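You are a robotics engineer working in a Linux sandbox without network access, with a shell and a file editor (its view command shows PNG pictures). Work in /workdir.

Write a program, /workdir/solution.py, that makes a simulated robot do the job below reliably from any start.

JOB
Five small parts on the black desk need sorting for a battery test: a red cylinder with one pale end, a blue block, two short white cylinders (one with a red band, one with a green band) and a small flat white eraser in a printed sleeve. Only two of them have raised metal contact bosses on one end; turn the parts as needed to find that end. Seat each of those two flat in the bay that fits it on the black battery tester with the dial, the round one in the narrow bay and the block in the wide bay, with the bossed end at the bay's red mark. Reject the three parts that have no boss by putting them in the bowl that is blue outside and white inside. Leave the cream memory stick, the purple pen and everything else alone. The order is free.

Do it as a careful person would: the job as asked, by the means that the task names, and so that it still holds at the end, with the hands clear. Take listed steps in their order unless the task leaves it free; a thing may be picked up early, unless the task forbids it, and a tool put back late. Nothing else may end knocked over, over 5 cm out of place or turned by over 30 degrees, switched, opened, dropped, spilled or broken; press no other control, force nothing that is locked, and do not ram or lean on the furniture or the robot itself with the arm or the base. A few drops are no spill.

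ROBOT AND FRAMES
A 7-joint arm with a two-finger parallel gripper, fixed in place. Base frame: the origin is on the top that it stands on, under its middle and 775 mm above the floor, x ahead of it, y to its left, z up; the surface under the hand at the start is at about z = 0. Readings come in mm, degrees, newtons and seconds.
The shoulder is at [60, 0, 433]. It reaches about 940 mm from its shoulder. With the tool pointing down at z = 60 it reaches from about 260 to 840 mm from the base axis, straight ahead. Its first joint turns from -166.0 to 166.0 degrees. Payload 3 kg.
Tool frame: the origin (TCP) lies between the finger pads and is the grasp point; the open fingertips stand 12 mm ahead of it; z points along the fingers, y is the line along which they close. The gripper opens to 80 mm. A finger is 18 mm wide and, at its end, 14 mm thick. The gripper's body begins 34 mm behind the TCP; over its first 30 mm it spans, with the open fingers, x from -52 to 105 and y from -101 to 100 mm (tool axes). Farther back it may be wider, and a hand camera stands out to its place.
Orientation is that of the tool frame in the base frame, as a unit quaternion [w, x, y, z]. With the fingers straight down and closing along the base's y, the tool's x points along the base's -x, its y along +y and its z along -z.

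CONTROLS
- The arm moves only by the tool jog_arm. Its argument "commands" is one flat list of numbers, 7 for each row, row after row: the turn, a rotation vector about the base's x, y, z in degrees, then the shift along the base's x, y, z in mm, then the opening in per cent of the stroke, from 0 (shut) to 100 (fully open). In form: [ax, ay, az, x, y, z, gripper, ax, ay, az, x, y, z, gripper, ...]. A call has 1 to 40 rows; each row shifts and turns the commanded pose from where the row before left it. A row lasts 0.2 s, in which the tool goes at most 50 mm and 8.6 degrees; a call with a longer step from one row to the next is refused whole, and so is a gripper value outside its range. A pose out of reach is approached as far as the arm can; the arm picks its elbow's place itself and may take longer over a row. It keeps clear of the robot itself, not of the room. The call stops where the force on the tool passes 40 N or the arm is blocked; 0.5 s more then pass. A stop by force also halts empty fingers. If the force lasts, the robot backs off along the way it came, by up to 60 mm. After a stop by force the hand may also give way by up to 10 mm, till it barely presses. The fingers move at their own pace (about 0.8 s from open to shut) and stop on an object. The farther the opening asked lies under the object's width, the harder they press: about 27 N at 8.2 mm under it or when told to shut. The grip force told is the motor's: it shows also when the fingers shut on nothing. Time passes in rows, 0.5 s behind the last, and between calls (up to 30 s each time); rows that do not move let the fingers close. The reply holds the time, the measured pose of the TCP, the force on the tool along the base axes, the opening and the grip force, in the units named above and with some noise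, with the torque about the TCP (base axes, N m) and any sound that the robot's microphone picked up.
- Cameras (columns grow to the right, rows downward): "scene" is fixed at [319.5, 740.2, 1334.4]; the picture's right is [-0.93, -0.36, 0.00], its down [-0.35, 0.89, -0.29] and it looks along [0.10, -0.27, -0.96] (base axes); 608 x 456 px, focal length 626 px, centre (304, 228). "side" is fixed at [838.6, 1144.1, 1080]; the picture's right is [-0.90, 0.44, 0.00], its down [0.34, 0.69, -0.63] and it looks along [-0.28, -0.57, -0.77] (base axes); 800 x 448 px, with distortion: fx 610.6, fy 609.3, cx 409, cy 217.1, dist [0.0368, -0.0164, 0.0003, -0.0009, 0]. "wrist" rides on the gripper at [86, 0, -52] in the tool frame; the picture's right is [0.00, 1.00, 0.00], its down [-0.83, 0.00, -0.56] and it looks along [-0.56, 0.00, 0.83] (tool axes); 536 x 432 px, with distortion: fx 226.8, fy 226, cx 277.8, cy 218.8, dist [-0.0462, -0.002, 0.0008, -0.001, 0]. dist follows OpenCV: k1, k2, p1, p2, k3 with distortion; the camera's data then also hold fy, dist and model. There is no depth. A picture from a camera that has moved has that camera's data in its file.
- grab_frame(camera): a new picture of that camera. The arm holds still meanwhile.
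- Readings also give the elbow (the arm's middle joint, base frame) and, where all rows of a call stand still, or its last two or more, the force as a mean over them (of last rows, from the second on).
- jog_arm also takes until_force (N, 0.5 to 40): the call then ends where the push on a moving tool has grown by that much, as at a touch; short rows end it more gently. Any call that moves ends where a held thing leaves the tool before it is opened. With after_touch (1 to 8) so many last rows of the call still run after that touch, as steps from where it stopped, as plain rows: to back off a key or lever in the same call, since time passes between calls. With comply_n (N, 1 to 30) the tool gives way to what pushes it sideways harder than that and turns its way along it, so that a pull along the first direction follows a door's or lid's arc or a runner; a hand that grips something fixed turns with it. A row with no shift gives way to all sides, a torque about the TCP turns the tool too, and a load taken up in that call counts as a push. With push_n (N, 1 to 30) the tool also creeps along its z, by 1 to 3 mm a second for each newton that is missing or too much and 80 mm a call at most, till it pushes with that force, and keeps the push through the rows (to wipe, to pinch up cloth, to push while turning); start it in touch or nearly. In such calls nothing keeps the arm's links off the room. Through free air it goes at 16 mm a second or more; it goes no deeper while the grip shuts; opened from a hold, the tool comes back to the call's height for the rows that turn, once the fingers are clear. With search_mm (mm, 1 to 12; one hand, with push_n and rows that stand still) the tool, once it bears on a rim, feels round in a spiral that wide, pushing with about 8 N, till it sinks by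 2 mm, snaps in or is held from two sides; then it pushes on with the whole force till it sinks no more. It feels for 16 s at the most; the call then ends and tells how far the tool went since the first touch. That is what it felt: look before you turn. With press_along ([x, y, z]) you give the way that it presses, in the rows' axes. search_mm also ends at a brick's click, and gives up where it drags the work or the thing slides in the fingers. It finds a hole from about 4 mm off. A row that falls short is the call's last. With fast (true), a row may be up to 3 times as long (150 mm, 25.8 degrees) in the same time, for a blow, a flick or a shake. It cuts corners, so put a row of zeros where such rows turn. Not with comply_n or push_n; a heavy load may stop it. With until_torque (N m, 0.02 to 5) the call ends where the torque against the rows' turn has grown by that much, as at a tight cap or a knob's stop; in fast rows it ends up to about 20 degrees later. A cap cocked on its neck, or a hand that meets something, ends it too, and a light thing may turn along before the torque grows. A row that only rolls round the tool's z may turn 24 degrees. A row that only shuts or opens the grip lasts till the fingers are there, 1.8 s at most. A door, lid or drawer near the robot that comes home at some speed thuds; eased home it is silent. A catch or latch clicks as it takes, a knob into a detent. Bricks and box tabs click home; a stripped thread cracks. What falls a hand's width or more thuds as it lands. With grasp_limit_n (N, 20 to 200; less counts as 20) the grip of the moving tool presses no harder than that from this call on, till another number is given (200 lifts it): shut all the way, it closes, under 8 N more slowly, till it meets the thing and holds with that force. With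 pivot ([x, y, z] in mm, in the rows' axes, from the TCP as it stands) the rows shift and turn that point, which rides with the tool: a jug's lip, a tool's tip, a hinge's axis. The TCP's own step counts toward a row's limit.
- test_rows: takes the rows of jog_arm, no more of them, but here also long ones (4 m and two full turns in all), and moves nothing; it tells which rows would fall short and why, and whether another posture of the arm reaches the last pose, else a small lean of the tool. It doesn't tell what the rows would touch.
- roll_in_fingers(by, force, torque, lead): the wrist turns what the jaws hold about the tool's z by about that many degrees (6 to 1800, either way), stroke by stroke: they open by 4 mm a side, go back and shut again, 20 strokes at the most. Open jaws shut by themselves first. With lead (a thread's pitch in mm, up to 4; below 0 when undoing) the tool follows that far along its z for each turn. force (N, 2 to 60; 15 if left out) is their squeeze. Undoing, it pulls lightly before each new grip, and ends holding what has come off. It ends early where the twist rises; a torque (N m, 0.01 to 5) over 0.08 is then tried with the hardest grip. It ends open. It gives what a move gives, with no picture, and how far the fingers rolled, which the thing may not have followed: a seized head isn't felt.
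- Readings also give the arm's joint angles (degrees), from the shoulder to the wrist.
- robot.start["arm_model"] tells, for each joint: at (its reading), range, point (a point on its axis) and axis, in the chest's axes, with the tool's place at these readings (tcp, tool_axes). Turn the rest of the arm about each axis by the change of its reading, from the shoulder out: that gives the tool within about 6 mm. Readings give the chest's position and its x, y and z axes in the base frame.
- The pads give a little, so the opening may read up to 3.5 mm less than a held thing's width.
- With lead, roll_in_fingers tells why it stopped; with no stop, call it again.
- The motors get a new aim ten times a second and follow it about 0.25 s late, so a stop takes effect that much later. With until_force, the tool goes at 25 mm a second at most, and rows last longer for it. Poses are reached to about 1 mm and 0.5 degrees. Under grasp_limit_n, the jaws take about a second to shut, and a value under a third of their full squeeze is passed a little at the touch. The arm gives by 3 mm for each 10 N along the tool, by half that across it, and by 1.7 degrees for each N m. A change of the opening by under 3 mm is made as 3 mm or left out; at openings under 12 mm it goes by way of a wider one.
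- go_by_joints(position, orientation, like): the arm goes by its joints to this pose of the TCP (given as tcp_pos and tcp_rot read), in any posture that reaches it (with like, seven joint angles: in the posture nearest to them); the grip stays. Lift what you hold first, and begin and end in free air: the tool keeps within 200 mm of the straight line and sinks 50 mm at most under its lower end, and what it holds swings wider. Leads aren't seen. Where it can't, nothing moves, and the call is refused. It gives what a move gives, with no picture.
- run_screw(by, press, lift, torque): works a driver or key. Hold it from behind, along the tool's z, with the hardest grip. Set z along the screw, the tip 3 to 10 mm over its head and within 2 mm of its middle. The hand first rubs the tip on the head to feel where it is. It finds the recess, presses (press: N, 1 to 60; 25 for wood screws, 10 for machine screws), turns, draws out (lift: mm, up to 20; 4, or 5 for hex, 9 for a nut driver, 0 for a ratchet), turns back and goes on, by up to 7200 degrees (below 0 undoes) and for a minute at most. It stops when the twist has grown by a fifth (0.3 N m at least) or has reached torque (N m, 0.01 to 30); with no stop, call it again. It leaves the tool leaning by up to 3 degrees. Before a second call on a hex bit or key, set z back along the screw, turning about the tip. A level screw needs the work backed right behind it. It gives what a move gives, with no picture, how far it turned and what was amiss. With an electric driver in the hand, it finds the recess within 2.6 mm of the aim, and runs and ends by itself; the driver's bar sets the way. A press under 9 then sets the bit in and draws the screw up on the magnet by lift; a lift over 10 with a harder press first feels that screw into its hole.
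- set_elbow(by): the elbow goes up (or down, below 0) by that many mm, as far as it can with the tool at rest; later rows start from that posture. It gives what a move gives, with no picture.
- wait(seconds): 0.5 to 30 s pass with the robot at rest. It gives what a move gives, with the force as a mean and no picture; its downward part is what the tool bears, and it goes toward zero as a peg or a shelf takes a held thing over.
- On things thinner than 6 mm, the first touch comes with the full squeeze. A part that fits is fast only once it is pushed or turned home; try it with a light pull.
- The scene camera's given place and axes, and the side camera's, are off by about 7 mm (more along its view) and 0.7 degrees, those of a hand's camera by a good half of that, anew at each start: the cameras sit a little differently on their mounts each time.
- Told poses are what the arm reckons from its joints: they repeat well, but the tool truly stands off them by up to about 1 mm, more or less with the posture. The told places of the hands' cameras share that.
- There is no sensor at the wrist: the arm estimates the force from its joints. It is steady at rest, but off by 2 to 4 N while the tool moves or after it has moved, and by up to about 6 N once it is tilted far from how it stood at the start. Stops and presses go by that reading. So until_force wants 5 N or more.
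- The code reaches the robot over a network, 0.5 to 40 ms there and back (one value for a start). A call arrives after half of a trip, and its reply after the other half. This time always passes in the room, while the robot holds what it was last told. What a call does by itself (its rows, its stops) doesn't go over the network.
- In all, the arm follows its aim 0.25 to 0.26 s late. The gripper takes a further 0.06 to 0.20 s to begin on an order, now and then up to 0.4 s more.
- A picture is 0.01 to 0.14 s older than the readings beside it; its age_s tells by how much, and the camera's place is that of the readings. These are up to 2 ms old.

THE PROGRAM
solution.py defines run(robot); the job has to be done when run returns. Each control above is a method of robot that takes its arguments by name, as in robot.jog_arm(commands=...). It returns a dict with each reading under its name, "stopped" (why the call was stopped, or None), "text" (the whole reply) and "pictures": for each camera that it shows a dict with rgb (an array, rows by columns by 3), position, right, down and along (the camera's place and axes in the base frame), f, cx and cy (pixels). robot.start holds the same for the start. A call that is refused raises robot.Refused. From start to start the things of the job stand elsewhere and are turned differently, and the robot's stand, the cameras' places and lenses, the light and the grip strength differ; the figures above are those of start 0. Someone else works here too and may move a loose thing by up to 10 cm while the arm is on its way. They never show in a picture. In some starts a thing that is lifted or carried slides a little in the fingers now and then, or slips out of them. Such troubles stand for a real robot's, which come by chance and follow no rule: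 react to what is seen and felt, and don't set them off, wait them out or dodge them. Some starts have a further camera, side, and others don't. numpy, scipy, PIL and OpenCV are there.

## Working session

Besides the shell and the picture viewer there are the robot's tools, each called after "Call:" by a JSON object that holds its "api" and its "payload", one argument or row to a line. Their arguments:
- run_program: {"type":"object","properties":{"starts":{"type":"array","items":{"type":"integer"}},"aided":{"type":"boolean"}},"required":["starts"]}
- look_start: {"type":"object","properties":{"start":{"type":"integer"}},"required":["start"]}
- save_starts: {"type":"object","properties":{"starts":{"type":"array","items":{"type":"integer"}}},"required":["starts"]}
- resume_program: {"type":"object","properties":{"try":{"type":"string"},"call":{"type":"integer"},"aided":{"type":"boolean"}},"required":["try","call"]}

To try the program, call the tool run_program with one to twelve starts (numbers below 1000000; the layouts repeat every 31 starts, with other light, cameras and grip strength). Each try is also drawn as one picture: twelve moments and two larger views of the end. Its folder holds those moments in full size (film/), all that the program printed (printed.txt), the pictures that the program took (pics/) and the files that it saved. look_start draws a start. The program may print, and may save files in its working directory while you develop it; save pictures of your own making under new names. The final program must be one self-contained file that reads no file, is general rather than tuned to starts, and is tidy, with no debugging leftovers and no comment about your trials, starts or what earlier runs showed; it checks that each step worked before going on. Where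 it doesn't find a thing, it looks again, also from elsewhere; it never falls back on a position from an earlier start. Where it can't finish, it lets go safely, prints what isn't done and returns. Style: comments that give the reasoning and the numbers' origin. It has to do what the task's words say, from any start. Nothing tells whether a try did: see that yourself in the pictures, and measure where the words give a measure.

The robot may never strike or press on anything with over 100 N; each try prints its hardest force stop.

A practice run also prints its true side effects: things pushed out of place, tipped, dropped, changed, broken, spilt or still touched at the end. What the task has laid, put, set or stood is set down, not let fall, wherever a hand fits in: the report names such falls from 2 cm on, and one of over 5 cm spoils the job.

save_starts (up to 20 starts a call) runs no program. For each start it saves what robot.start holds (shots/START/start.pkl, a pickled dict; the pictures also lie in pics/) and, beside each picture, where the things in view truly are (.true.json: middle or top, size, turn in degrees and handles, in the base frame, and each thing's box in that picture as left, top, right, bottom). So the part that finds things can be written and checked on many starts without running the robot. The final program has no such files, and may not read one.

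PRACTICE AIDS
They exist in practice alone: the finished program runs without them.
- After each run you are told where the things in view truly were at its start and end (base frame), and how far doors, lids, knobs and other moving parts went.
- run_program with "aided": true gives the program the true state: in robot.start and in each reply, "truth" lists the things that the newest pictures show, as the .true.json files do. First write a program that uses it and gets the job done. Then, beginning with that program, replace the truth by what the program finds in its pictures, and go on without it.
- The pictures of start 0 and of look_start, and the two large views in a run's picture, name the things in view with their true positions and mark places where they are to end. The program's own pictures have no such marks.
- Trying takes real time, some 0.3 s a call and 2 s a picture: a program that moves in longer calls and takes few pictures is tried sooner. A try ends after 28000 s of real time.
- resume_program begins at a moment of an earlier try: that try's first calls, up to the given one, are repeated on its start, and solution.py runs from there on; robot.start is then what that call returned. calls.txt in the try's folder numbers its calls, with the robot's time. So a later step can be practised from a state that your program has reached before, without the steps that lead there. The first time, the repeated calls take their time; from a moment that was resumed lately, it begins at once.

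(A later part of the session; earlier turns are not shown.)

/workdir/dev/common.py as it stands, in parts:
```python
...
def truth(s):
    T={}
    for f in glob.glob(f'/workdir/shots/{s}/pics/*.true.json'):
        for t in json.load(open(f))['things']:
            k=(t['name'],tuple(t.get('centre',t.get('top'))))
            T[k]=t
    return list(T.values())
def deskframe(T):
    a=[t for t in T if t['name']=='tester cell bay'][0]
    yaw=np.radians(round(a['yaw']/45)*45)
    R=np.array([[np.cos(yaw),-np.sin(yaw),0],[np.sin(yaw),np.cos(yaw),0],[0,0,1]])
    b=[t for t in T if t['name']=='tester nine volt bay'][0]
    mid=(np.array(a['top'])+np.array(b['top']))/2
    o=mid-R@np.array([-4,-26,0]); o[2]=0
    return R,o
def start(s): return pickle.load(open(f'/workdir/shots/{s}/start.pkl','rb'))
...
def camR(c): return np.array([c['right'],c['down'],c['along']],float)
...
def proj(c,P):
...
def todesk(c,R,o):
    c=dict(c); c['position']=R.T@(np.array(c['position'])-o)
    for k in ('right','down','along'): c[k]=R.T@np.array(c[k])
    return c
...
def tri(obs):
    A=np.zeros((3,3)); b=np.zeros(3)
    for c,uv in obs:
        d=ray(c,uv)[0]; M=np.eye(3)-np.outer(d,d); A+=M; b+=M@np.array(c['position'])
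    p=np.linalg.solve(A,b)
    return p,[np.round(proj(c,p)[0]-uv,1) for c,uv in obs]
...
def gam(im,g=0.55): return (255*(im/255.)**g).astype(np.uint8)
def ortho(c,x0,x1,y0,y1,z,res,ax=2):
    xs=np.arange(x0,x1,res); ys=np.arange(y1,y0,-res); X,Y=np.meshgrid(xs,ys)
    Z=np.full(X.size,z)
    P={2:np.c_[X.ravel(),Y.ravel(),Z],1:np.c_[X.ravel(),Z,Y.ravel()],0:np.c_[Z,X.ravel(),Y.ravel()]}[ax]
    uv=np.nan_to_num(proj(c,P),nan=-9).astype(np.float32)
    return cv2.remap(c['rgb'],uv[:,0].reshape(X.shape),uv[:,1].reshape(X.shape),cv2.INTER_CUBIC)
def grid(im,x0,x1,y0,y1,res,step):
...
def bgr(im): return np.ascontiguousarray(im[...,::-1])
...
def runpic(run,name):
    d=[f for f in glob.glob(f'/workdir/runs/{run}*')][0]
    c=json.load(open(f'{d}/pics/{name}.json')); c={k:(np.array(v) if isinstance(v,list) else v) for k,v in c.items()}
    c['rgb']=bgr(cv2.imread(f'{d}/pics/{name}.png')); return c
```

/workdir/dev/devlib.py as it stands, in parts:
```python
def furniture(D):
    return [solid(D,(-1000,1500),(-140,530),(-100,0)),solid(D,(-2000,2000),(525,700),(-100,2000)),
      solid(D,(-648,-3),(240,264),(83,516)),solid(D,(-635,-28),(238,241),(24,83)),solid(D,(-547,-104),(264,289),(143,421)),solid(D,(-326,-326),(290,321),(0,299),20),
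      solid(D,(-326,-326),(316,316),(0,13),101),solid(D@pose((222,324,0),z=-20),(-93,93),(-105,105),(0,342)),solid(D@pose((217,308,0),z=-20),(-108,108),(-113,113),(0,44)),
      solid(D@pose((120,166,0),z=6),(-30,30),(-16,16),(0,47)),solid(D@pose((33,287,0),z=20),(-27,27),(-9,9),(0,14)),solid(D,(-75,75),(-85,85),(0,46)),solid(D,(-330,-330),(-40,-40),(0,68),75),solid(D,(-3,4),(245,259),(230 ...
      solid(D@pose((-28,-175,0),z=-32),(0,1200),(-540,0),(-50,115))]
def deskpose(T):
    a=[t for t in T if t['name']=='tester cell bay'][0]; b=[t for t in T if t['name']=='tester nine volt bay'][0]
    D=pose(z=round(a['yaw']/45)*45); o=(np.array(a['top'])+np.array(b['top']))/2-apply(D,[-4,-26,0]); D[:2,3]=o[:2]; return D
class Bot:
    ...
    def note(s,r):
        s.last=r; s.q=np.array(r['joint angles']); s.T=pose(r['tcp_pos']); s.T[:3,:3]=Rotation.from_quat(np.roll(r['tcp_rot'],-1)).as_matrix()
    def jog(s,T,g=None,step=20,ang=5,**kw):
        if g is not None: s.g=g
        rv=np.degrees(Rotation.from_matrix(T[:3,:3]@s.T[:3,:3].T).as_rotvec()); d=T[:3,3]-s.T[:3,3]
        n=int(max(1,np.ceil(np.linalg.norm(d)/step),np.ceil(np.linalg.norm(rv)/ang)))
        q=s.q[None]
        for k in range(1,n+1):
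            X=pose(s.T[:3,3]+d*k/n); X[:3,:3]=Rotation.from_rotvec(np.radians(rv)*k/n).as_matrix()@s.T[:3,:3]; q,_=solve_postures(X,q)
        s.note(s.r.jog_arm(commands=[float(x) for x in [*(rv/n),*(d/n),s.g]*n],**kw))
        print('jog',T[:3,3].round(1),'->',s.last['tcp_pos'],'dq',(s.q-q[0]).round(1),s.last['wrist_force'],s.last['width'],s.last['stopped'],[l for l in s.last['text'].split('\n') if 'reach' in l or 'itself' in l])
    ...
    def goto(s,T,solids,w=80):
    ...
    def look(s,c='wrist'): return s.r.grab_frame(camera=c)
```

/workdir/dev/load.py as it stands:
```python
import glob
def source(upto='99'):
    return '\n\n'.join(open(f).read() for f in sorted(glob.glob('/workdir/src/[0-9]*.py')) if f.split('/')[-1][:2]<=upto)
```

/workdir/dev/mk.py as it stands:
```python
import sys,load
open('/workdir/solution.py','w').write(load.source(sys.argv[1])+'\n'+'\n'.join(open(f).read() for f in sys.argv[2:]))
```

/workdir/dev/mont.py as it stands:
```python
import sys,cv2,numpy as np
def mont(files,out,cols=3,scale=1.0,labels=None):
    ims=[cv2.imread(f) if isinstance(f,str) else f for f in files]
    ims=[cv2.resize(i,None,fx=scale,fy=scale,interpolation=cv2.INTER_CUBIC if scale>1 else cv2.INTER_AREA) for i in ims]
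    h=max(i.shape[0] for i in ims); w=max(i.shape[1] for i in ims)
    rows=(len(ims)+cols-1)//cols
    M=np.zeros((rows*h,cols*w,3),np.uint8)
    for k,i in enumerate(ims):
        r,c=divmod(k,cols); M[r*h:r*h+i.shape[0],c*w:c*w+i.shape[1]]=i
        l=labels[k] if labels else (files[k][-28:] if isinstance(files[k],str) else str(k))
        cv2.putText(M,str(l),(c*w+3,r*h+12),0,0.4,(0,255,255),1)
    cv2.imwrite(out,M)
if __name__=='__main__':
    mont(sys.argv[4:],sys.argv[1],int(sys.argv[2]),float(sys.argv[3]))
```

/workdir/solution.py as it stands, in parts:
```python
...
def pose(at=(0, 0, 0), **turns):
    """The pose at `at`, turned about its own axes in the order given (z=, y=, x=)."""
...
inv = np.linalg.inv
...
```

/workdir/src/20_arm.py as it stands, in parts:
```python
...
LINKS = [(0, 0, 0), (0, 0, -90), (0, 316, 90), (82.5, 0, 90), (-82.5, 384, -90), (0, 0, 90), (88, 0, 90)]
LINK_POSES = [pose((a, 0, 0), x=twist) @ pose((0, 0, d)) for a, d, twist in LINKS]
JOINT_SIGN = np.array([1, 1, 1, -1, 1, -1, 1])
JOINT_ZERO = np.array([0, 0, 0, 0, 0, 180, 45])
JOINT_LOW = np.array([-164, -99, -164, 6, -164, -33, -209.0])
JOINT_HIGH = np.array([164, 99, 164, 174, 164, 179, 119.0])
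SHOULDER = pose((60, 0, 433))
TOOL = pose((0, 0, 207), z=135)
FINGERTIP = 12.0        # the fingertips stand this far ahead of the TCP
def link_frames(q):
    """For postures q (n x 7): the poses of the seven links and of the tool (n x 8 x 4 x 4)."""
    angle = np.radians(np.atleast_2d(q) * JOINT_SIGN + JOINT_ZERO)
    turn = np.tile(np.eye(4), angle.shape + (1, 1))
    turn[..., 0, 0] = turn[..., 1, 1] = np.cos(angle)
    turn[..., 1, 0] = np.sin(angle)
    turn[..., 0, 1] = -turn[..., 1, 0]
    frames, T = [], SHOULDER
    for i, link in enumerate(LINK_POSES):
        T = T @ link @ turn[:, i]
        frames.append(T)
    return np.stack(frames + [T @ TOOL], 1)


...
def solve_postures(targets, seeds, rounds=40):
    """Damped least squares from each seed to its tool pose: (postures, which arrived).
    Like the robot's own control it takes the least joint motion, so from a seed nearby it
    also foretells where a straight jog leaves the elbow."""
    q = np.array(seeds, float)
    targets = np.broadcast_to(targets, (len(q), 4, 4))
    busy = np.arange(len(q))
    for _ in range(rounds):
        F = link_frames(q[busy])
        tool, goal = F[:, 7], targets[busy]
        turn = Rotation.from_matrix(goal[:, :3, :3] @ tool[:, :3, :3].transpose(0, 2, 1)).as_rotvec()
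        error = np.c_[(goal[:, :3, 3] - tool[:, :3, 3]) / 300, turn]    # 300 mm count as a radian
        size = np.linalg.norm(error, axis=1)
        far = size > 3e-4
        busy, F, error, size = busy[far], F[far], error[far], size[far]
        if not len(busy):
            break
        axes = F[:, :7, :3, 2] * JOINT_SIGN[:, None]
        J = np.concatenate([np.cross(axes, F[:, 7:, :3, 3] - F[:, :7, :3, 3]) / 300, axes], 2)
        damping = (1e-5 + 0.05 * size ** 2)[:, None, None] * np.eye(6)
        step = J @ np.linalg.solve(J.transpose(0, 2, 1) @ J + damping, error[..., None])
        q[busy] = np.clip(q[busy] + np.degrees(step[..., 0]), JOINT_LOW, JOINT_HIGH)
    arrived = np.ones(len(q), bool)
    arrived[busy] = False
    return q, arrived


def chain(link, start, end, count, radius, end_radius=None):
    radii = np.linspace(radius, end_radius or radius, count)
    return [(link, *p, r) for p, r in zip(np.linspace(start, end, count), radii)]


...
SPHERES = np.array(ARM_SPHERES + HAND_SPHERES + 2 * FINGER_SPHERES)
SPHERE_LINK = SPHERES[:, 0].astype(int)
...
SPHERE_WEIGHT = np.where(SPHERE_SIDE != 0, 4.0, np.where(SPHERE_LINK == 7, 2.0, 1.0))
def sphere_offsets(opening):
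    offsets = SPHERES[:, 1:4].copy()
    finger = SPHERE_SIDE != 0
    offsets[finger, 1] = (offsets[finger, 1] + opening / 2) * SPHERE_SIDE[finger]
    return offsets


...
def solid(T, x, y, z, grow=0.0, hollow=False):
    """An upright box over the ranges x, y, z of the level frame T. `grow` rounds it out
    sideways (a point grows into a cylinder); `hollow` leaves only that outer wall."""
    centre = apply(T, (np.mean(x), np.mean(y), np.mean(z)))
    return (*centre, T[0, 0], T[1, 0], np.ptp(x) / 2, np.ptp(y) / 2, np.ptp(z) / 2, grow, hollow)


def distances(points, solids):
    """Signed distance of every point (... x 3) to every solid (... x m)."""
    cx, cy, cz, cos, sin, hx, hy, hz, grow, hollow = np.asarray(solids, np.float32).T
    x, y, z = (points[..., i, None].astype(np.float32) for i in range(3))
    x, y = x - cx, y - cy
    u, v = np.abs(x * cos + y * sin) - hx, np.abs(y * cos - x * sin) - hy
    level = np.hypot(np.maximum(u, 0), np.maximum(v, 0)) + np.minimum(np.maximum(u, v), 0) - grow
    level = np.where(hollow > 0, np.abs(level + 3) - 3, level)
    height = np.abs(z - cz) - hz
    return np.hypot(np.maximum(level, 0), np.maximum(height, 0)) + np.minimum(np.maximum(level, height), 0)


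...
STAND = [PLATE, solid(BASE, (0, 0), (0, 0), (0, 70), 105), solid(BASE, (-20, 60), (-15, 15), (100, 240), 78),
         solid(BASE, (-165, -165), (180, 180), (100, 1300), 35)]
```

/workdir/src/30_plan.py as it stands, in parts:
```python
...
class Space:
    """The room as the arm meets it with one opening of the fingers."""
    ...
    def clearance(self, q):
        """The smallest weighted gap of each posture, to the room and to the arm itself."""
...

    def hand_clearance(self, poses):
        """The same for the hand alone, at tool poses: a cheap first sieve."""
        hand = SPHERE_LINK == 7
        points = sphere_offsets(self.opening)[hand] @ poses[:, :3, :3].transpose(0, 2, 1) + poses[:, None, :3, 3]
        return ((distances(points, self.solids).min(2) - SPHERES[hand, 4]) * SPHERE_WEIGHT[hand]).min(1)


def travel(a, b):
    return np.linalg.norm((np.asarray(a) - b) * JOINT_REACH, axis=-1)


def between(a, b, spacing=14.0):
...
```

```bash
cd /workdir/src; cat > 10_geometry.py <<'E'
import cv2
import numpy as np
from numpy.linalg import inv, norm
from scipy.optimize import least_squares
from scipy.spatial.transform import Rotation


# ======================================================================================
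# Geometry. Lengths are mm, angles degrees; a pose is a 4 x 4 matrix in the base frame.
# ======================================================================================

def shift(x=0.0, y=0.0, z=0.0):
    """A translation; arrays give a stack of them, here and in `turn`."""
    x, y, z = np.broadcast_arrays(x, y, z)
    T = np.tile(np.eye(4), x.shape + (1, 1))
    T[..., :3, 3] = np.stack([x, y, z], -1)
    return T


def turn(axis, angle):
    angle = np.radians(angle)
    i, j = {'x': (1, 2), 'y': (2, 0), 'z': (0, 1)}[axis]
    T = np.tile(np.eye(4), np.shape(angle) + (1, 1))
    T[..., i, i] = T[..., j, j] = np.cos(angle)
    T[..., j, i], T[..., i, j] = np.sin(angle), -np.sin(angle)
    return T


def level(x, y, yaw, z=0.0):
    return shift(x, y, z) @ turn('z', yaw)


def hand_down(yaw, pitch=0.0, roll=0.0):
    """The tool with the fingers down and the camera on the side `yaw`. A positive pitch
    leans the wrist away from the camera, a positive roll leans it to the tool's +y."""
    return turn('z', yaw) @ turn('x', 180) @ turn('y', pitch) @ turn('x', roll)


def apply(T, points):
    points = np.asarray(points, float)
    return points @ np.swapaxes(T[..., :3, :3], -1, -2) + (T[..., None, :3, 3] if points.ndim > 1 else T[..., :3, 3])


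def heading(T):
    return np.degrees(np.arctan2(T[..., 1, 0], T[..., 0, 0]))


def unit(v):
    return v / np.maximum(norm(v, axis=-1, keepdims=True), 1e-9)


def wrap(angle, period=360):
    return (angle + period / 2) % period - period / 2
E
python3 - <<'E'
s=open('20_arm.py').read()
s=s.replace("[pose((a, 0, 0), x=twist) @ pose((0, 0, d)) for","[shift(a) @ turn('x', twist) @ shift(z=d) for").replace("pose((60, 0, 433))","shift(60, 0, 433)").replace("pose((0, 0, 207), z=135)","level(0, 0, 135, 207)")
a=s.index("    angle = np.radians(np.atleast_2d"); b=s.index("    frames, T = []")
s=s[:a]+"    turns = turn('z', np.atleast_2d(q) * JOINT_SIGN + JOINT_ZERO)\n"+s[b:]
s=s.replace("link @ turn[:, i]","link @ turns[:, i]").replace("        turn = Rotation","        twist = Rotation").replace("/ 300, turn]","/ 300, twist]").replace("np.linalg.norm","norm")
s=s.replace("level = ","across = ").replace("np.abs(level + 3) - 3, level)","np.abs(across + 3) - 3, across)").replace("np.maximum(level, ","np.maximum(across, ")
open('20_arm.py','w').write(s)
s=open('30_plan.py').read().replace("np.linalg.norm","norm")
a=s.index("    def hand_clearance"); b=s.index("def travel")
s=s[:a]+'''    def hand_clearance(self, poses):
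        """The same for what is rigid with the hand, at tool poses: a cheap first sieve."""
        hand = SPHERE_LINK == 7
        wrist = np.array(chain(7, (0, 0, -129), (0, 0, -249), 5, 50))
        points = np.r_[sphere_offsets(self.opening)[hand], wrist[:, 1:4]]
        radius, weight = np.r_[SPHERES[hand, 4], wrist[:, 4]], np.r_[SPHERE_WEIGHT[hand], np.ones(5)]
        return np.concatenate([((distances(apply(poses[i:i + 200], points), self.solids).min(2) - radius) * weight).min(1)
                               for i in range(0, len(poses), 200)])


'''+s[b:]
s+='''

def choose_posture(space, family, bounds, q_now, rng, enough=25.0, samples=1500):
    """The best way to do something that leaves some freedom.

    `family(x)` turns rows of free parameters within `bounds` into (poses, merit): for each
    row the tool poses that the hand passes by straight jogs, and how well that row suits
    the purpose. To the merit come the clearance (up to `enough`), the distance from the
    joints' ends and a little for a short way. Random rows are bred for a few generations.
    Returns (score, clearance, posture at the first pose, poses, parameters) or None."""
    low, high = np.array(bounds, float).T

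    def rate(x, seeds):
        poses, merit = family(x)
        first, ok = solve_postures(poses[:, 0], seeds)
        x, poses, merit, first = x[ok], poses[ok], merit[ok], first[ok]
        if not len(x):
            return x, first, merit, merit
        q, gap, slack = first, np.full(len(x), np.inf), np.full(len(x), np.inf)
        for k in range(poses.shape[1]):
            q, ok = solve_postures(poses[:, k], q, 8)
            gap = np.minimum(gap, np.where(ok, space.clearance(q), -99))
            slack = np.minimum(slack, np.minimum(q - JOINT_LOW, JOINT_HIGH - q).min(1))
        # With joint 6 near 0 the wrist is stretched, and a small jog swings joints 5 and 7 far.
        score = (merit + np.minimum(gap, enough) + 2 * np.minimum(gap - 10, 0) + 2 * np.minimum(slack - 7, 0)
                 - 0.3 * np.maximum(8 - np.abs(first[:, 5]), 0) - travel(first, q_now) / 120)
        return x, first, score, gap

    x = rng.uniform(low, high, (samples, len(low)))
    poses, merit = family(x)
    gap = np.minimum(space.hand_clearance(poses[:, 0]), space.hand_clearance(poses[:, -1]))
    x = np.repeat(x[np.argsort(-merit - np.minimum(gap, enough) - 2 * np.minimum(gap - 10, 0))[:120]], 6, 0)
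    seeds = rng.uniform(JOINT_LOW, JOINT_HIGH, (len(x), 7))
    seeds[::6] = q_now
    pool = rate(x, seeds)
    if not len(pool[0]):
        return None
    for spread in (0.08, 0.06, 0.04, 0.03, 0.02, 0.01):
        pool = [a[np.argsort(-pool[2])[:30]] for a in pool]
        x, seeds = np.repeat(pool[0], 6, 0), np.repeat(pool[1], 6, 0)
        x = np.clip(x + rng.normal(size=x.shape) * (high - low) * spread * rng.random((len(x), 1)), low, high)
        pool = [np.concatenate(pair) for pair in zip(pool, rate(x, seeds + rng.normal(size=seeds.shape) * 150 * spread))]
    x, q, score, gap = (a[np.argmax(pool[2])] for a in pool)
    return score, gap, q, family(x[None])[0][0], x
'''
open('30_plan.py','w').write(s)
import re
s=open('../dev/devlib.py').read()
s=re.sub(r'pose\(\((-?\d+),(-?\d+),0\),z=(-?\d+)\)',r'level(\1,\2,\3)',s).replace("pose(z=round(a['yaw']/45)*45)","turn('z',round(a['yaw']/45)*45)").replace("pose(r['tcp_pos'])","shift(*r['tcp_pos'])").replace("pose(s.T[:3,3]+d*k/n)","shift(*(s.T[:3,3]+d*k/n))")
open('../dev/devlib.py','w').write(s)
E
cd ../dev; cat > t_feas.py <<'E'
from common import *
import load,time,sys; exec(load.source('30')); exec(open('devlib.py').read())
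rng=np.random.default_rng(0)
for s in [0,2,16,28,12,23,29,14,1,25,4,13,18,20]:
    T=truth(s); D=deskpose(T); e=[t for t in T if t['name']=='eraser'][0]; t0=time.time()
    E=level(*e['centre'][:2],e['yaw']); F=furniture(D); F[0]=solid(D,(-1000,1500),(-140,530),(-100,-5)); out=[]
    for w,sweep,wa in ((40,0,.25),(40,0,0),(80,22,.25)):
        def fam(x):
            yaw,pitch,al,lat=x.T; a=np.abs(wrap(yaw,180)); mis=np.minimum(a,90-a)
            G=E@shift(al*(a<25),0,1.5+9*np.abs(np.sin(np.radians(pitch))))@hand_down(yaw,pitch)@shift(0,lat*sweep,-12)
            return np.stack([G@shift(z=-30),G],1),-wa*mis-.003*pitch**2-np.abs(lat)*sweep*.2
        r=choose_posture(Space(F+STAND,w),fam,[(-180,180),(-60,65),(-9,9),(-1,1)],np.array(start(s)['joint angles']),rng,samples=4000)
        out.append('-' if r is None else f'{r[4].round(1).tolist()}:{r[1]:.0f}')
    print(s,apply(inv(D),e['centre'])[:2].round(),round((e['yaw']-heading(D))%180),*out,round(time.time()-t0,1))
E
python3 t_feas.py
```

```text
0 [ 26. 221.] 36 [55.0, 16.0, -5.2, 0.9]:13 [55.0, 16.1, 2.5, 0.8]:13 [-121.8, -12.9, -5.2, -0.3]:11 1.8
2 [  6. 225.] 51 [-129.2, -18.9, 8.7, -0.5]:10 [-129.1, -18.9, -2.3, 0.6]:10 [-130.1, -18.7, -6.4, -0.1]:10 1.9
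16 [ 48. 198.] 52 [127.5, 2.7, -7.3, 0.5]:20 [126.2, 3.0, 6.2, -1.0]:19 [128.2, 2.6, -2.6, -0.1]:21 1.8
28 [-19. 282.] 31 [8.7, -24.1, -1.8, 0.7]:5 [10.5, -23.7, -2.0, -0.1]:6 [7.0, -21.4, 5.0, -0.2]:9 1.9
12 [-17. 286.] 139 [175.0, 55.7, 8.3, 0.3]:10 [175.6, 57.2, 8.6, -0.7]:9 [-101.2, -21.7, 2.6, -0.0]:9 1.8
23 [-44. 202.] 70 [-178.4, 45.3, 8.0, -0.6]:11 [-160.7, 45.1, 9.0, -0.9]:10 [-178.5, 45.5, 7.4, 0.0]:10 1.8
29 [-56. 197.] 115 [0.2, 43.4, -7.7, 0.1]:14 [0.4, 43.3, -7.8, -0.8]:14 [1.9, 41.1, -6.1, -0.7]:18 1.9
14 [ 30. 140.] 23 [31.0, -1.7, 2.3, -0.9]:11 [-154.0, 5.6, 0.4, -1.0]:11 [67.4, 22.3, 1.0, -0.9]:25 2.4
1 [-26. 165.] 38 [55.3, 34.4, 1.9, -1.0]:25 [50.6, 34.3, -0.9, -0.5]:25 [55.1, 34.0, 1.6, -0.0]:24 2.0
25 [-46. 175.] 35 [21.8, -12.5, 7.8, 0.8]:18 [-127.7, 38.0, 7.7, -0.5]:20 [-107.6, 36.1, -2.8, -0.6]:23 2.2
4 [-183.  342.] 163 [-99.0, -29.5, -4.1, 0.5]:3 [53.1, 41.4, 7.2, -0.4]:20 [41.2, 50.2, 1.7, 0.2]:25 2.1
13 [-161.  400.] 114 [-76.8, -11.1, 5.1, 0.2]:13 [-80.7, -8.6, 6.3, 0.2]:11 [180.0, 10.3, 7.7, -0.8]:13 1.8
18 [-162.  308.] 23 [11.8, 61.2, -7.6, -0.6]:19 [12.4, 60.5, -6.0, 0.0]:18 [8.8, 56.7, -8.5, 0.7]:23 1.8
20 [-119.  316.] 36 [-180.0, 52.4, 7.2, -0.7]:19 [179.3, 53.9, 6.0, 0.3]:19 [-180.0, 40.0, 6.6, 0.9]:26 1.8
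```

```bash
cd /workdir/dev; cat > e2.py <<'E'
def run(robot):
    b=Bot(robot); D=deskpose(robot.start['truth']); S=furniture(D)+STAND
    CAM=shift(86,0,-52)@turn('y',-34.2)
    def view(at,yaw,lean,dist):
        T=D@shift(*at)@hand_down(yaw,lean)@shift(z=-dist)@inv(CAM)
        if b.goto(T,S): b.look()
    for a in [((-4,-26,37),-90,0,130),((-4,-26,37),0,0,130),((-4,-26,37),90,0,130),((-4,-26,37),0,-40,130),((-4,-26,37),-90,-40,130),((-4,-26,37),0,-62,150),((0,20,37),-90,0,200),
              ((26,221,4),-80,-10,140),((26,221,4),-90,-40,150),((-148,52,9),0,0,115),((-148,52,9),-70,-50,130),((-191,-47,7),-20,-10,120),((-124,-98,5),20,0,115),((-330,-40,30),0,0,200),((-330,-40,30),-30,-50,220)]:
        try: view(*a)
        except robot.Refused as e: print('refused',a,e)
E
python3 mk.py 30 devlib.py e2.py
```

```text
(no output)
```

Call:
{"api": "run_program", "payload": {
  "starts": [0],
  "aided": true
}}

```text
start 0: the program ran to its end; ended at 27 s after 16 calls; force stops 0; side effects: none; picture: runs/005_start0/film.png
truly, at the start (base frame, mm): aa cell middle [526.0, 565.0, 7.0], turned 25.0 degrees; tester cell bay top [434.0, 443.0, 37.0], turned -135.0 degrees; nine volt battery middle [566.0, 464.0, 9.0], turned 65.0 degrees; tester nine volt bay top [383.0, 392.0, 37.0], turned -135.0 degrees; cartridge fuse middle [595.0, 537.0, 5.0], turned -135.0 degrees; cereal bowl middle [629.0, 658.0, 34.0], turned -135.0 degrees; cartridge fuse middle [442.0, 553.0, 5.0], turned -115.0 degrees; eraser middle [562.0, 221.0, 4.0], turned -99.0 degrees; battery tester button middle [427.0, 325.0, 38.0], slid to -0.0 (shut 0.0, open 3.0); battery tester middle [424.0, 396.0, 23.0], turned -135.0 degrees; camera record button middle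 [451.0, 182.0, 45.0], slid to -0.0 (shut 0.0, open 3.0); sticky note middle [641.0, 274.0, 69.0], turned -135.0 degrees; pocket camera middle [456.0, 194.0, 21.0], turned -129.0 degrees; sticky note middle [696.0, 330.0, 70.0], turned -135.0 degrees; right speaker middle [496.0, 10.0, 193.0], turned -155.0 degrees; pen middle [653.0, 460.0, 5.0], turned -129.0 degrees
truly, at the end (base frame, mm): aa cell middle [526.0, 565.0, 7.0], turned 25.0 degrees; tester cell bay top [434.0, 443.0, 37.0], turned -135.0 degrees; nine volt battery middle [566.0, 464.0, 9.0], turned 65.0 degrees; tester nine volt bay top [383.0, 392.0, 37.0], turned -135.0 degrees; cartridge fuse middle [595.0, 537.0, 5.0], turned -135.0 degrees; cereal bowl middle [629.0, 658.0, 34.0], turned -135.0 degrees; cartridge fuse middle [442.0, 553.0, 5.0], turned -115.0 degrees; eraser middle [562.0, 221.0, 4.0], turned -99.0 degrees; pen middle [653.0, 460.0, 5.0], turned -129.0 degrees; middle desk drawer middle [675.0, 621.0, -89.0], slid to 0.0 (shut 0.0, open 312.0); white charging cord middle [733.0, 459.0, 2.0]; battery tester middle [424.0, 396.0, 23.0], turned -135.0 degrees; headphones middle [836.0, 709.0, 44.0], turned 177.0 degrees; sticky note middle [764.0, 397.0, 62.0], turned -135.0 degrees; sticky note middle [696.0, 330.0, 70.0], turned -135.0 degrees; sticky note middle [884.0, 518.0, 62.0], turned -135.0 degrees
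truly, parts that move: battery tester button slides from 0 (shut) to 3 (open) mm: -0 at the start, -0 to -0 on the way, -0 at the end; camera record button slides from 0 (shut) to 3 (open) mm: -0 at the start, -0 to -0 on the way, -0 at the end; right desk drawer slides from 0 (shut) to 312 (open) mm: 0 at the start, 0 to 0 on the way, 0 at the end; battery tester needle turns from 0 (shut) to 76 (open) degrees: -0 at the start, -0 to -0 on the way, -0 at the end; middle desk drawer slides from 0 (shut) to 312 (open) mm: 0 at the start, 0 to 0 on the way, 0 at the end
goal [ 36.  42.   3. 116.  55.  40.  35.] clear 34.0
joints [ 36.  42.   3. 116.  55.  40.  35.] err [ 0.4  0.1 -0.5 -0.1  0.5  0.5 -0.3] [ 0.4  0.2 -0.1] travel 442 t 2.8 None
goal [48. 58.  1. 80.  1. 76.  3.] clear 66.0
joints [48. 58.  1. 80.  1. 76.  3.] err [-0.3  0.1  0.5 -0.1 -0.4  0.1 -0.1] [0.4 0.1 0.2] travel 404 t 2.8 None
goal [ 54.  45.   7. 111. -53.  50. -30.] clear 27.0
joints [ 54.  45.   7. 111. -53.  50. -30.] err [-0.1  0.1  0.1 -0.1 -0.   0.  -0.1] [-0.5  0.5 -0.3] travel 358 t 2.1 None
goal [ 41.  37.   6. 126. -20.  12.  20.] clear 105.0
joints [ 41.  37.   6. 126. -20.  12.  20.] err [-0.5  0.   0.4 -0.1 -0.2  0.3  0.1] [ 0.5 -0.3 -0. ] travel 288 t 2.5 None
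goal [ 57.  37.  -6. 124.  -6.  20. 102.] clear 85.0
joints [ 57.  37.  -6. 124.  -6.  20. 102.] err [ 1.1  0.1 -0.8  0.   1.8 -0.2 -1.2] [-0.1  0.3 -0.3] travel 240 t 2.8 None
goal [  89.   42.  -28.  124.  139.   10. -112.] clear 118.0
joints [  89.   42.  -28.  124.  139.   10. -112.] err [ 2.1  0.6 -1.8  0.7 -1.6  1.2  2.9] [-0.1 -0.5  0.2] travel 780 t 6.6 None
goal [ 78.  46. -48. 117.  76.  71.  27.] clear -12.0
goal [ 51.  58. -37. 101.  61.  64.  13.] clear -55.0
goal [ 83.  63. -52. 118.  75.  41.  27.] clear -4.0
no IK
goal [ 86.  72. -46.  90.  50.  37.  49.] clear 74.0
joints [ 86.  72. -46.  90.  50.  37.  49.] err [ 1.   1.2 -1.5 -0.2  2.   0.9 -0.8] [ 0.4 -0.7 -0. ] travel 613 t 5.5 None
no IK
no IK
no IK
goal [ 79.  77. -47.  57.  46.  49.  24.] clear 151.0
joints [ 79.  77. -47.  57.  46.  49.  24.] err [-1.5 -1.5  3.5  0.2 -4.3 -1.1  1.4] [-0.1 -0.1 -0.8] travel 246 t 2.0 None
```

```bash
cd /workdir; d=$(ls -d runs/* | tail -1); echo $d; grep -v ^joints $d/printed.txt | cut -c1-120; ls $d/pics | grep png | xargs; cd dev; python3 - <<'E'
from common import *
fs=sorted(glob.glob('/workdir/runs/005*/pics/*wrist.png'))[1:7]
mont([gam(cv2.imread(f),.6)[120:320,128:428] for f in fs],'/tmp/a.png',2,3,[f[-14:] for f in fs])
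E
```

```text
runs/005_start0
goal [ 36.  42.   3. 116.  55.  40.  35.] clear 34.0
goal [48. 58.  1. 80.  1. 76.  3.] clear 66.0
goal [ 54.  45.   7. 111. -53.  50. -30.] clear 27.0
goal [ 41.  37.   6. 126. -20.  12.  20.] clear 105.0
goal [ 57.  37.  -6. 124.  -6.  20. 102.] clear 85.0
goal [  89.   42.  -28.  124.  139.   10. -112.] clear 118.0
goal [ 78.  46. -48. 117.  76.  71.  27.] clear -12.0
goal [ 51.  58. -37. 101.  61.  64.  13.] clear -55.0
goal [ 83.  63. -52. 118.  75.  41.  27.] clear -4.0
no IK
goal [ 86.  72. -46.  90.  50.  37.  49.] clear 74.0
no IK
no IK
no IK
goal [ 79.  77. -47.  57.  46.  49.  24.] clear 151.0
000_scene.png 000_side.png 000_wrist.png 002_wrist.png 005_wrist.png 007_wrist.png 009_wrist.png 012_wrist.png 015_wrist.png 018_wrist.png 020_wrist.png
```

View /tmp/a.png

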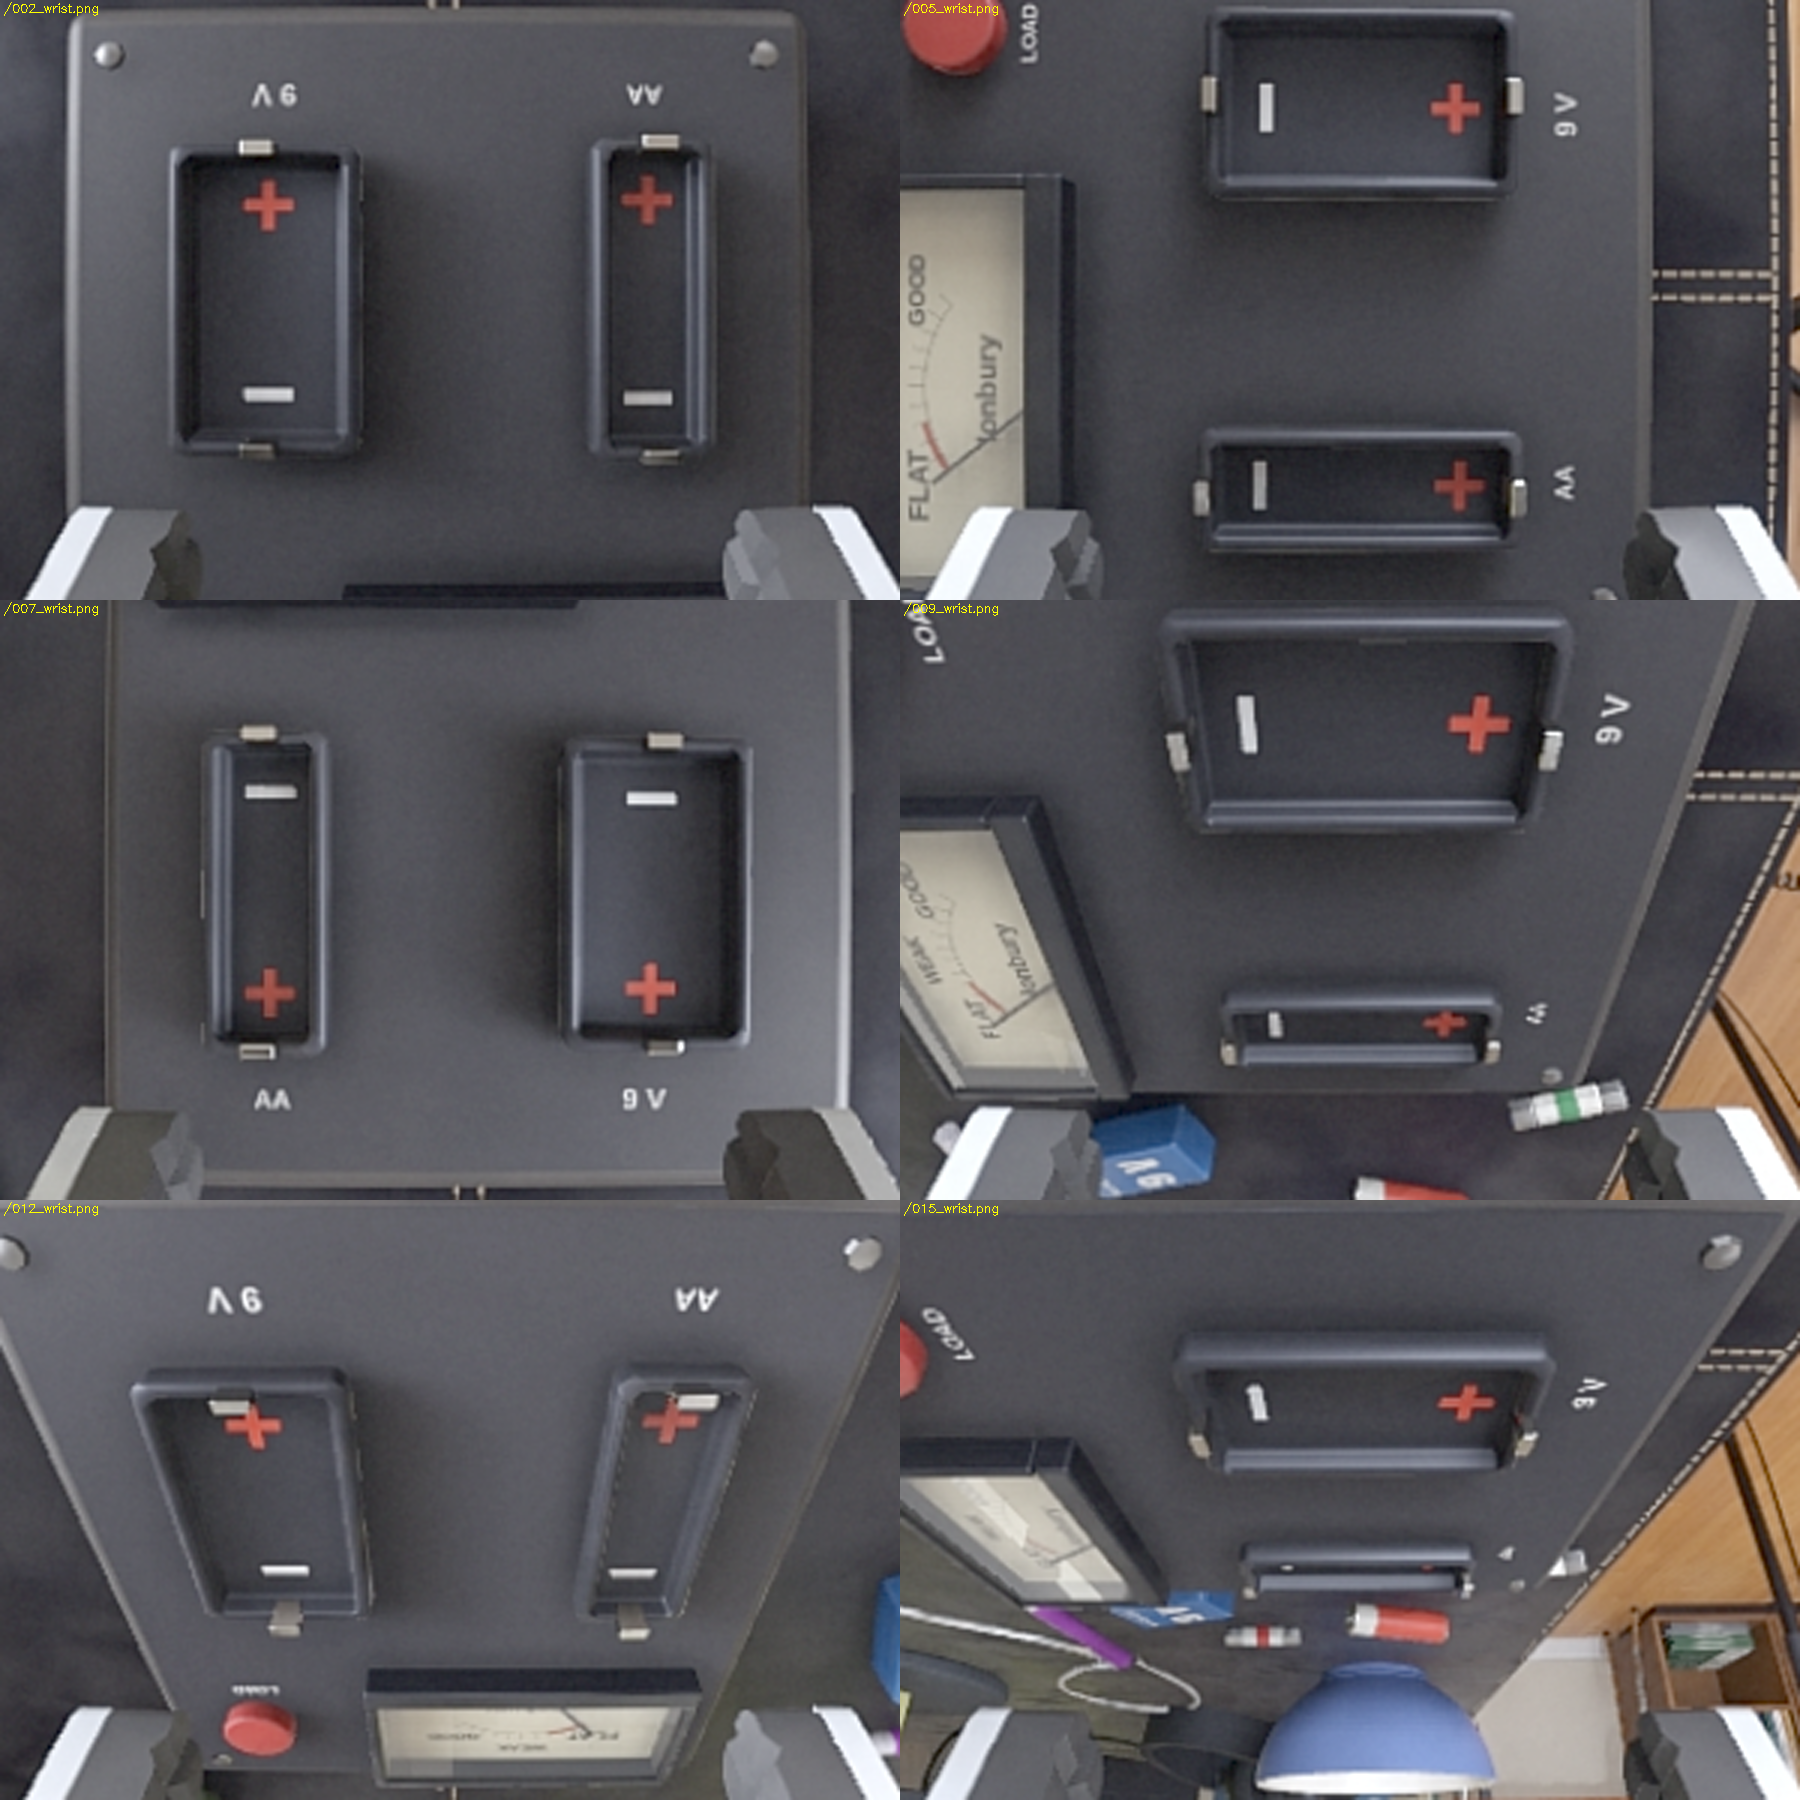

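```bash
cd /workdir/dev; cat > ba.py <<'E'
from common import *
from scipy.optimize import least_squares
from scipy.spatial.transform import Rotation as Rot
np.set_printoptions(precision=1,suppress=True)
R,o=deskframe(truth(0))
N=['002','005','007','009','012','015']; C=[todesk(runpic('005',n+'_wrist'),R,o) for n in N]
O=dict(plus9=[(268,205),(1455,108),(651,988),(1479,724),(253,1425),(1466,1402)],minus9=[(268,395),(1266,108),(651,798),(1247,724),(285,1570),(1257,1402)],
plusA=[(647,200),(1459,486),(270,992),(1445,1023),(670,1421)],minusA=[(648,398),(1260,486),(271,792),(1275,1024),(632,1573)],
t9=[(274,95),(1566,115),(644,1099),(1613,720),(235,1300),(1589,1392)],tA=[(644,95),(1564,482),(272,1099),(1536,1013),(697,1300)],
sr=[(108,54),(1721,1251),(10,1254)],sl=[(763,54),(863,1252),(1552,1076)],button=[(952,22),(259,1725)],
tab9=[(256,147),(1516,96),(666,1047),(1552,750),(229,1408),(1528,1443)],tabA=[(660,457),(1201,497),(259,733),(1228,1052),(633,1633)],
wall9=[(176,153),(1512,15),(746,1040),(1566,630),(137,1387),(1549,1349)],wallA=[(712,455),(1204,548),(206,738),(1222,1063),(674,1615)],
dialFR=[(1024,190),(992,830),(380,1706)],dialFL=[(1092,1070),(690,1706)],frameFR=[(1060,176),(1025,811),(366,1688),(1063,1456)])
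obs=[(k,int(y//600)*2+int(x//900),((x%900+.5)/3-.5+128,(y%600+.5)/3-.5+120)) for k,v in enumerate(O.values()) for x,y in v]
def adj(c,x):
    M=camR(c); d=dict(c); d['position']=c['position']+M.T@x[:3]; M=Rot.from_rotvec(np.radians(x[3:6])).as_matrix()@M
    d['right'],d['down'],d['along']=M; return d
P0=np.array([tri([(C[i],np.array(u)) for kk,i,u in obs if kk==k])[0] for k in range(len(O))])
def res(x):
    cs=[adj(c,x) for c in C]; P=x[6:].reshape(-1,3)
    return np.r_[np.concatenate([(proj(cs[i],P[k])[0]-u)*(1 if k<6 else .3) for k,i,u in obs])/.3,x[:3]/4,x[3:6]/.4]
r=least_squares(res,np.r_[np.zeros(6),P0.ravel()])
X=r.x[:6]
if __name__=='__main__':
    print(r.x[:6].round(2).tolist(),np.abs(r.fun[:60]).mean()*.3)
    for k,p in zip(O,r.x[6:].reshape(-1,3)): print(k,p)
    a=(-85,85,-95,95)
    ims=[grid(bgr(gam(ortho(adj(C[i],X),*a,37,.25))),*a,.25,10) for i in (0,1)]
    mont(ims,'/tmp/a.png',2,1)
E
python3 ba.py
```

```text
[-2.72, -0.19, -4.17, 0.15, -0.29, 0.15] 0.20028447444121059
plus9 [ 33.3 -45.   37.6]
minus9 [33.3 -7.5 37.5]
plusA [-41.7 -46.1  37.8]
minusA [-41.6  -6.7  37.9]
t9 [ 32.9 -67.8  35. ]
tA [-42.1 -68.1  34.9]
sr [ 66.6 -76.1  35.5]
sl [-66.8 -76.7  35.4]
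button [51.3 56.8 35.9]
tab9 [ 33.4 -54.7  46.6]
tabA [-41.6   3.1  46.1]
wall9 [ 50.5 -55.   40.8]
wallA [-53.3   4.4  40.2]
dialFR [15.8 38.6 41.8]
dialFL [-65.8  43.7  36.1]
frameFR [18.8 32.3 40.1]
```

View /tmp/a.png

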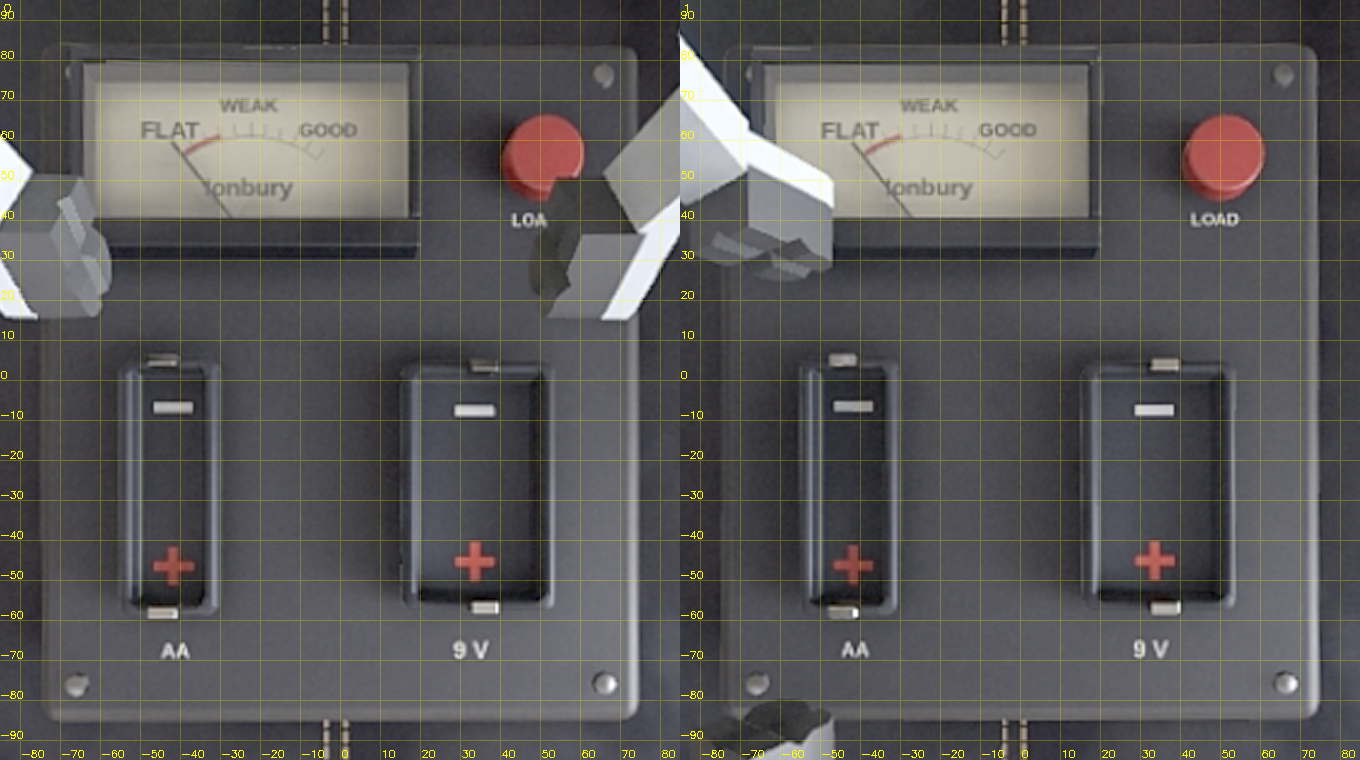

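```bash
cd /workdir/dev; cat > e2.py <<'E'
def run(robot):
    b=Bot(robot); D=deskpose(robot.start['truth']); S=furniture(D)+STAND
    CAM=shift(86,0,-52)@turn('y',-34.2)
    def view(at,yaw,lean,dist):
        T=D@shift(*at)@hand_down(yaw,lean)@shift(z=-dist)@inv(CAM)
        if b.goto(T,S): b.look()
    for a in [((-4,-26,37),170,-10,200),((-4,-26,37),90,-15,150),((-4,-26,37),-120,-15,160),
              ((-114,-54,4),180,-20,135),((-114,-54,4),100,-30,150),((-148,52,9),20,-20,135),((-148,52,9),100,-40,150),((-191,-47,7),-20,-20,135),((-191,-47,7),70,-45,150),((-330,-40,30),0,0,200),((-330,-40,30),-30,-50,220),((-330,-40,30),100,-40,220)]:
        try: view(*a)
        except robot.Refused as e: print('refused',a,e)
E
sed -i 's/^        print(.joints.*$//' devlib.py; python3 mk.py 30 devlib.py e2.py; sed -i "s/D=deskpose(robot.start\['truth'\])/D=level(212.1,-183.8,135)/" ../solution.py; python3 -c "
from common import *
print(deskframe(truth(15)))"
```

```text
(array([[-0.70710678, -0.70710678,  0.        ],
       [ 0.70710678, -0.70710678,  0.        ],
       [ 0.        ,  0.        ,  1.        ]]), array([ 184.28679656, -212.05634919,    0.        ]))
```

Call:
{"api": "run_program", "payload": {
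  "starts": [15]
}}

```text
start 15: the program ran to its end; ended at 56 s after 27 calls; force stops 0; side effects: none; picture: runs/006_start15/film.png
truly, at the start (base frame, mm): aa cell middle [353.0, -314.0, 7.0], turned -65.0 degrees; tester cell bay top [231.0, -222.0, 37.0], turned 135.0 degrees; nine volt battery middle [251.0, -354.0, 9.0], turned -25.0 degrees; tester nine volt bay top [180.0, -171.0, 37.0], turned 135.0 degrees; cartridge fuse middle [325.0, -383.0, 5.0], turned 135.0 degrees; cereal bowl middle [445.0, -417.0, 34.0], turned 135.0 degrees; cartridge fuse middle [340.0, -230.0, 5.0], turned 155.0 degrees; eraser middle [303.0, -255.0, 4.0], turned -30.0 degrees
truly, at the end (base frame, mm): aa cell middle [353.0, -314.0, 7.0], turned -65.0 degrees; tester cell bay top [231.0, -222.0, 37.0], turned 135.0 degrees; nine volt battery middle [251.0, -354.0, 9.0], turned -25.0 degrees; tester nine volt bay top [180.0, -171.0, 37.0], turned 135.0 degrees; cartridge fuse middle [325.0, -383.0, 5.0], turned 135.0 degrees; cereal bowl middle [445.0, -417.0, 34.0], turned 135.0 degrees; cartridge fuse middle [340.0, -230.0, 5.0], turned 155.0 degrees; eraser middle [303.0, -255.0, 4.0], turned -30.0 degrees; headphones middle [497.0, -624.0, 44.0], turned 87.0 degrees; pen middle [248.0, -441.0, 5.0], turned 141.0 degrees; middle desk drawer middle [408.0, -463.0, -89.0], slid to 0.0 (shut 0.0, open 312.0); white charging cord middle [246.0, -521.0, 2.0]; sticky note middle [306.0, -672.0, 62.0], turned 135.0 degrees; sticky note middle [185.0, -552.0, 62.0], turned 135.0 degrees; sticky note middle [378.0, -745.0, 62.0], turned 135.0 degrees; sticky note middle [117.0, -484.0, 70.0], turned 135.0 degrees
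truly, parts that move: piano d sharp two key slides from 0 (shut) to 9 (open) mm: -0 at the start, -0 to -0 on the way, -0 at the end; piano f sharp two key slides from 0 (shut) to 9 (open) mm: -0 at the start, -0 to -0 on the way, -0 at the end; piano c sharp two key slides from 0 (shut) to 9 (open) mm: -0 at the start, -0 to -0 on the way, -0 at the end; piano g sharp two key slides from 0 (shut) to 9 (open) mm: -0 at the start, -0 to -0 on the way, -0 at the end; piano a sharp one key slides from 0 (shut) to 9 (open) mm: -0 at the start, -0 to -0 on the way, -0 at the end; piano e two key slides from 0 (shut) to 9 (open) mm: -0 at the start, -0 to -0 on the way, -0 at the end; piano d two key slides from 0 (shut) to 9 (open) mm: -0 at the start, -0 to -0 on the way, -0 at the end; piano f two key slides from 0 (shut) to 9 (open) mm: -0 at the start, -0 to -0 on the way, -0 at the end
goal [  49.   -4.  -99.  173. -161.   19.  -15.] clear -37.0
goal [  -9.   31.    3.  155.  112.  -18. -162.] clear 88.0
goal [-103.   25.   45.  159.  143.    2.  -40.] clear 27.0
goal [ -0.  36. -24. 145. 148.  14.  59.] clear 34.0
goal [   4.   34.  -23.  148.   83.    9. -154.] clear 70.0
goal [ -3.  45. -39. 136.  50.  31. -59.] clear 90.0
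goal [  -3.   41.  -42.  142.   81.   32. -172.] clear 108.0
goal [ -1.  46. -37. 128.  56.  41. -18.] clear 52.0
goal [  -1.   38.  -34.  139.   88.   29. -138.] clear 68.0
goal [-18.  63. -38.  74.  31.  90. -15.] clear 130.0
goal [  9.  35. -35. 136.  56.   8.   0.] clear 151.0
goal [ -10.   41.  -39.  116.   48.   42. -137.] clear 155.0
```

```bash
cd /workdir; cd dev; python3 - <<'E'
from common import *
fs=sorted(glob.glob('/workdir/runs/006*/pics/*wrist.png'))[1:]; print([f[-13:-10] for f in fs])
fs=fs[3:]
mont([gam(cv2.imread(f),.7)[170:270,203:353] for f in fs[:6]]+[cv2.resize(gam(cv2.imread(f),.7)[119:319,128:428],None,fx=.5,fy=.5,interpolation=cv2.INTER_AREA) for f in fs[6:]],'/tmp/a.png',3,4,[f[-14:] for f in fs])
E
```

```text
['004', '008', '012', '016', '018', '021', '023', '026', '030', '032', '035']
```

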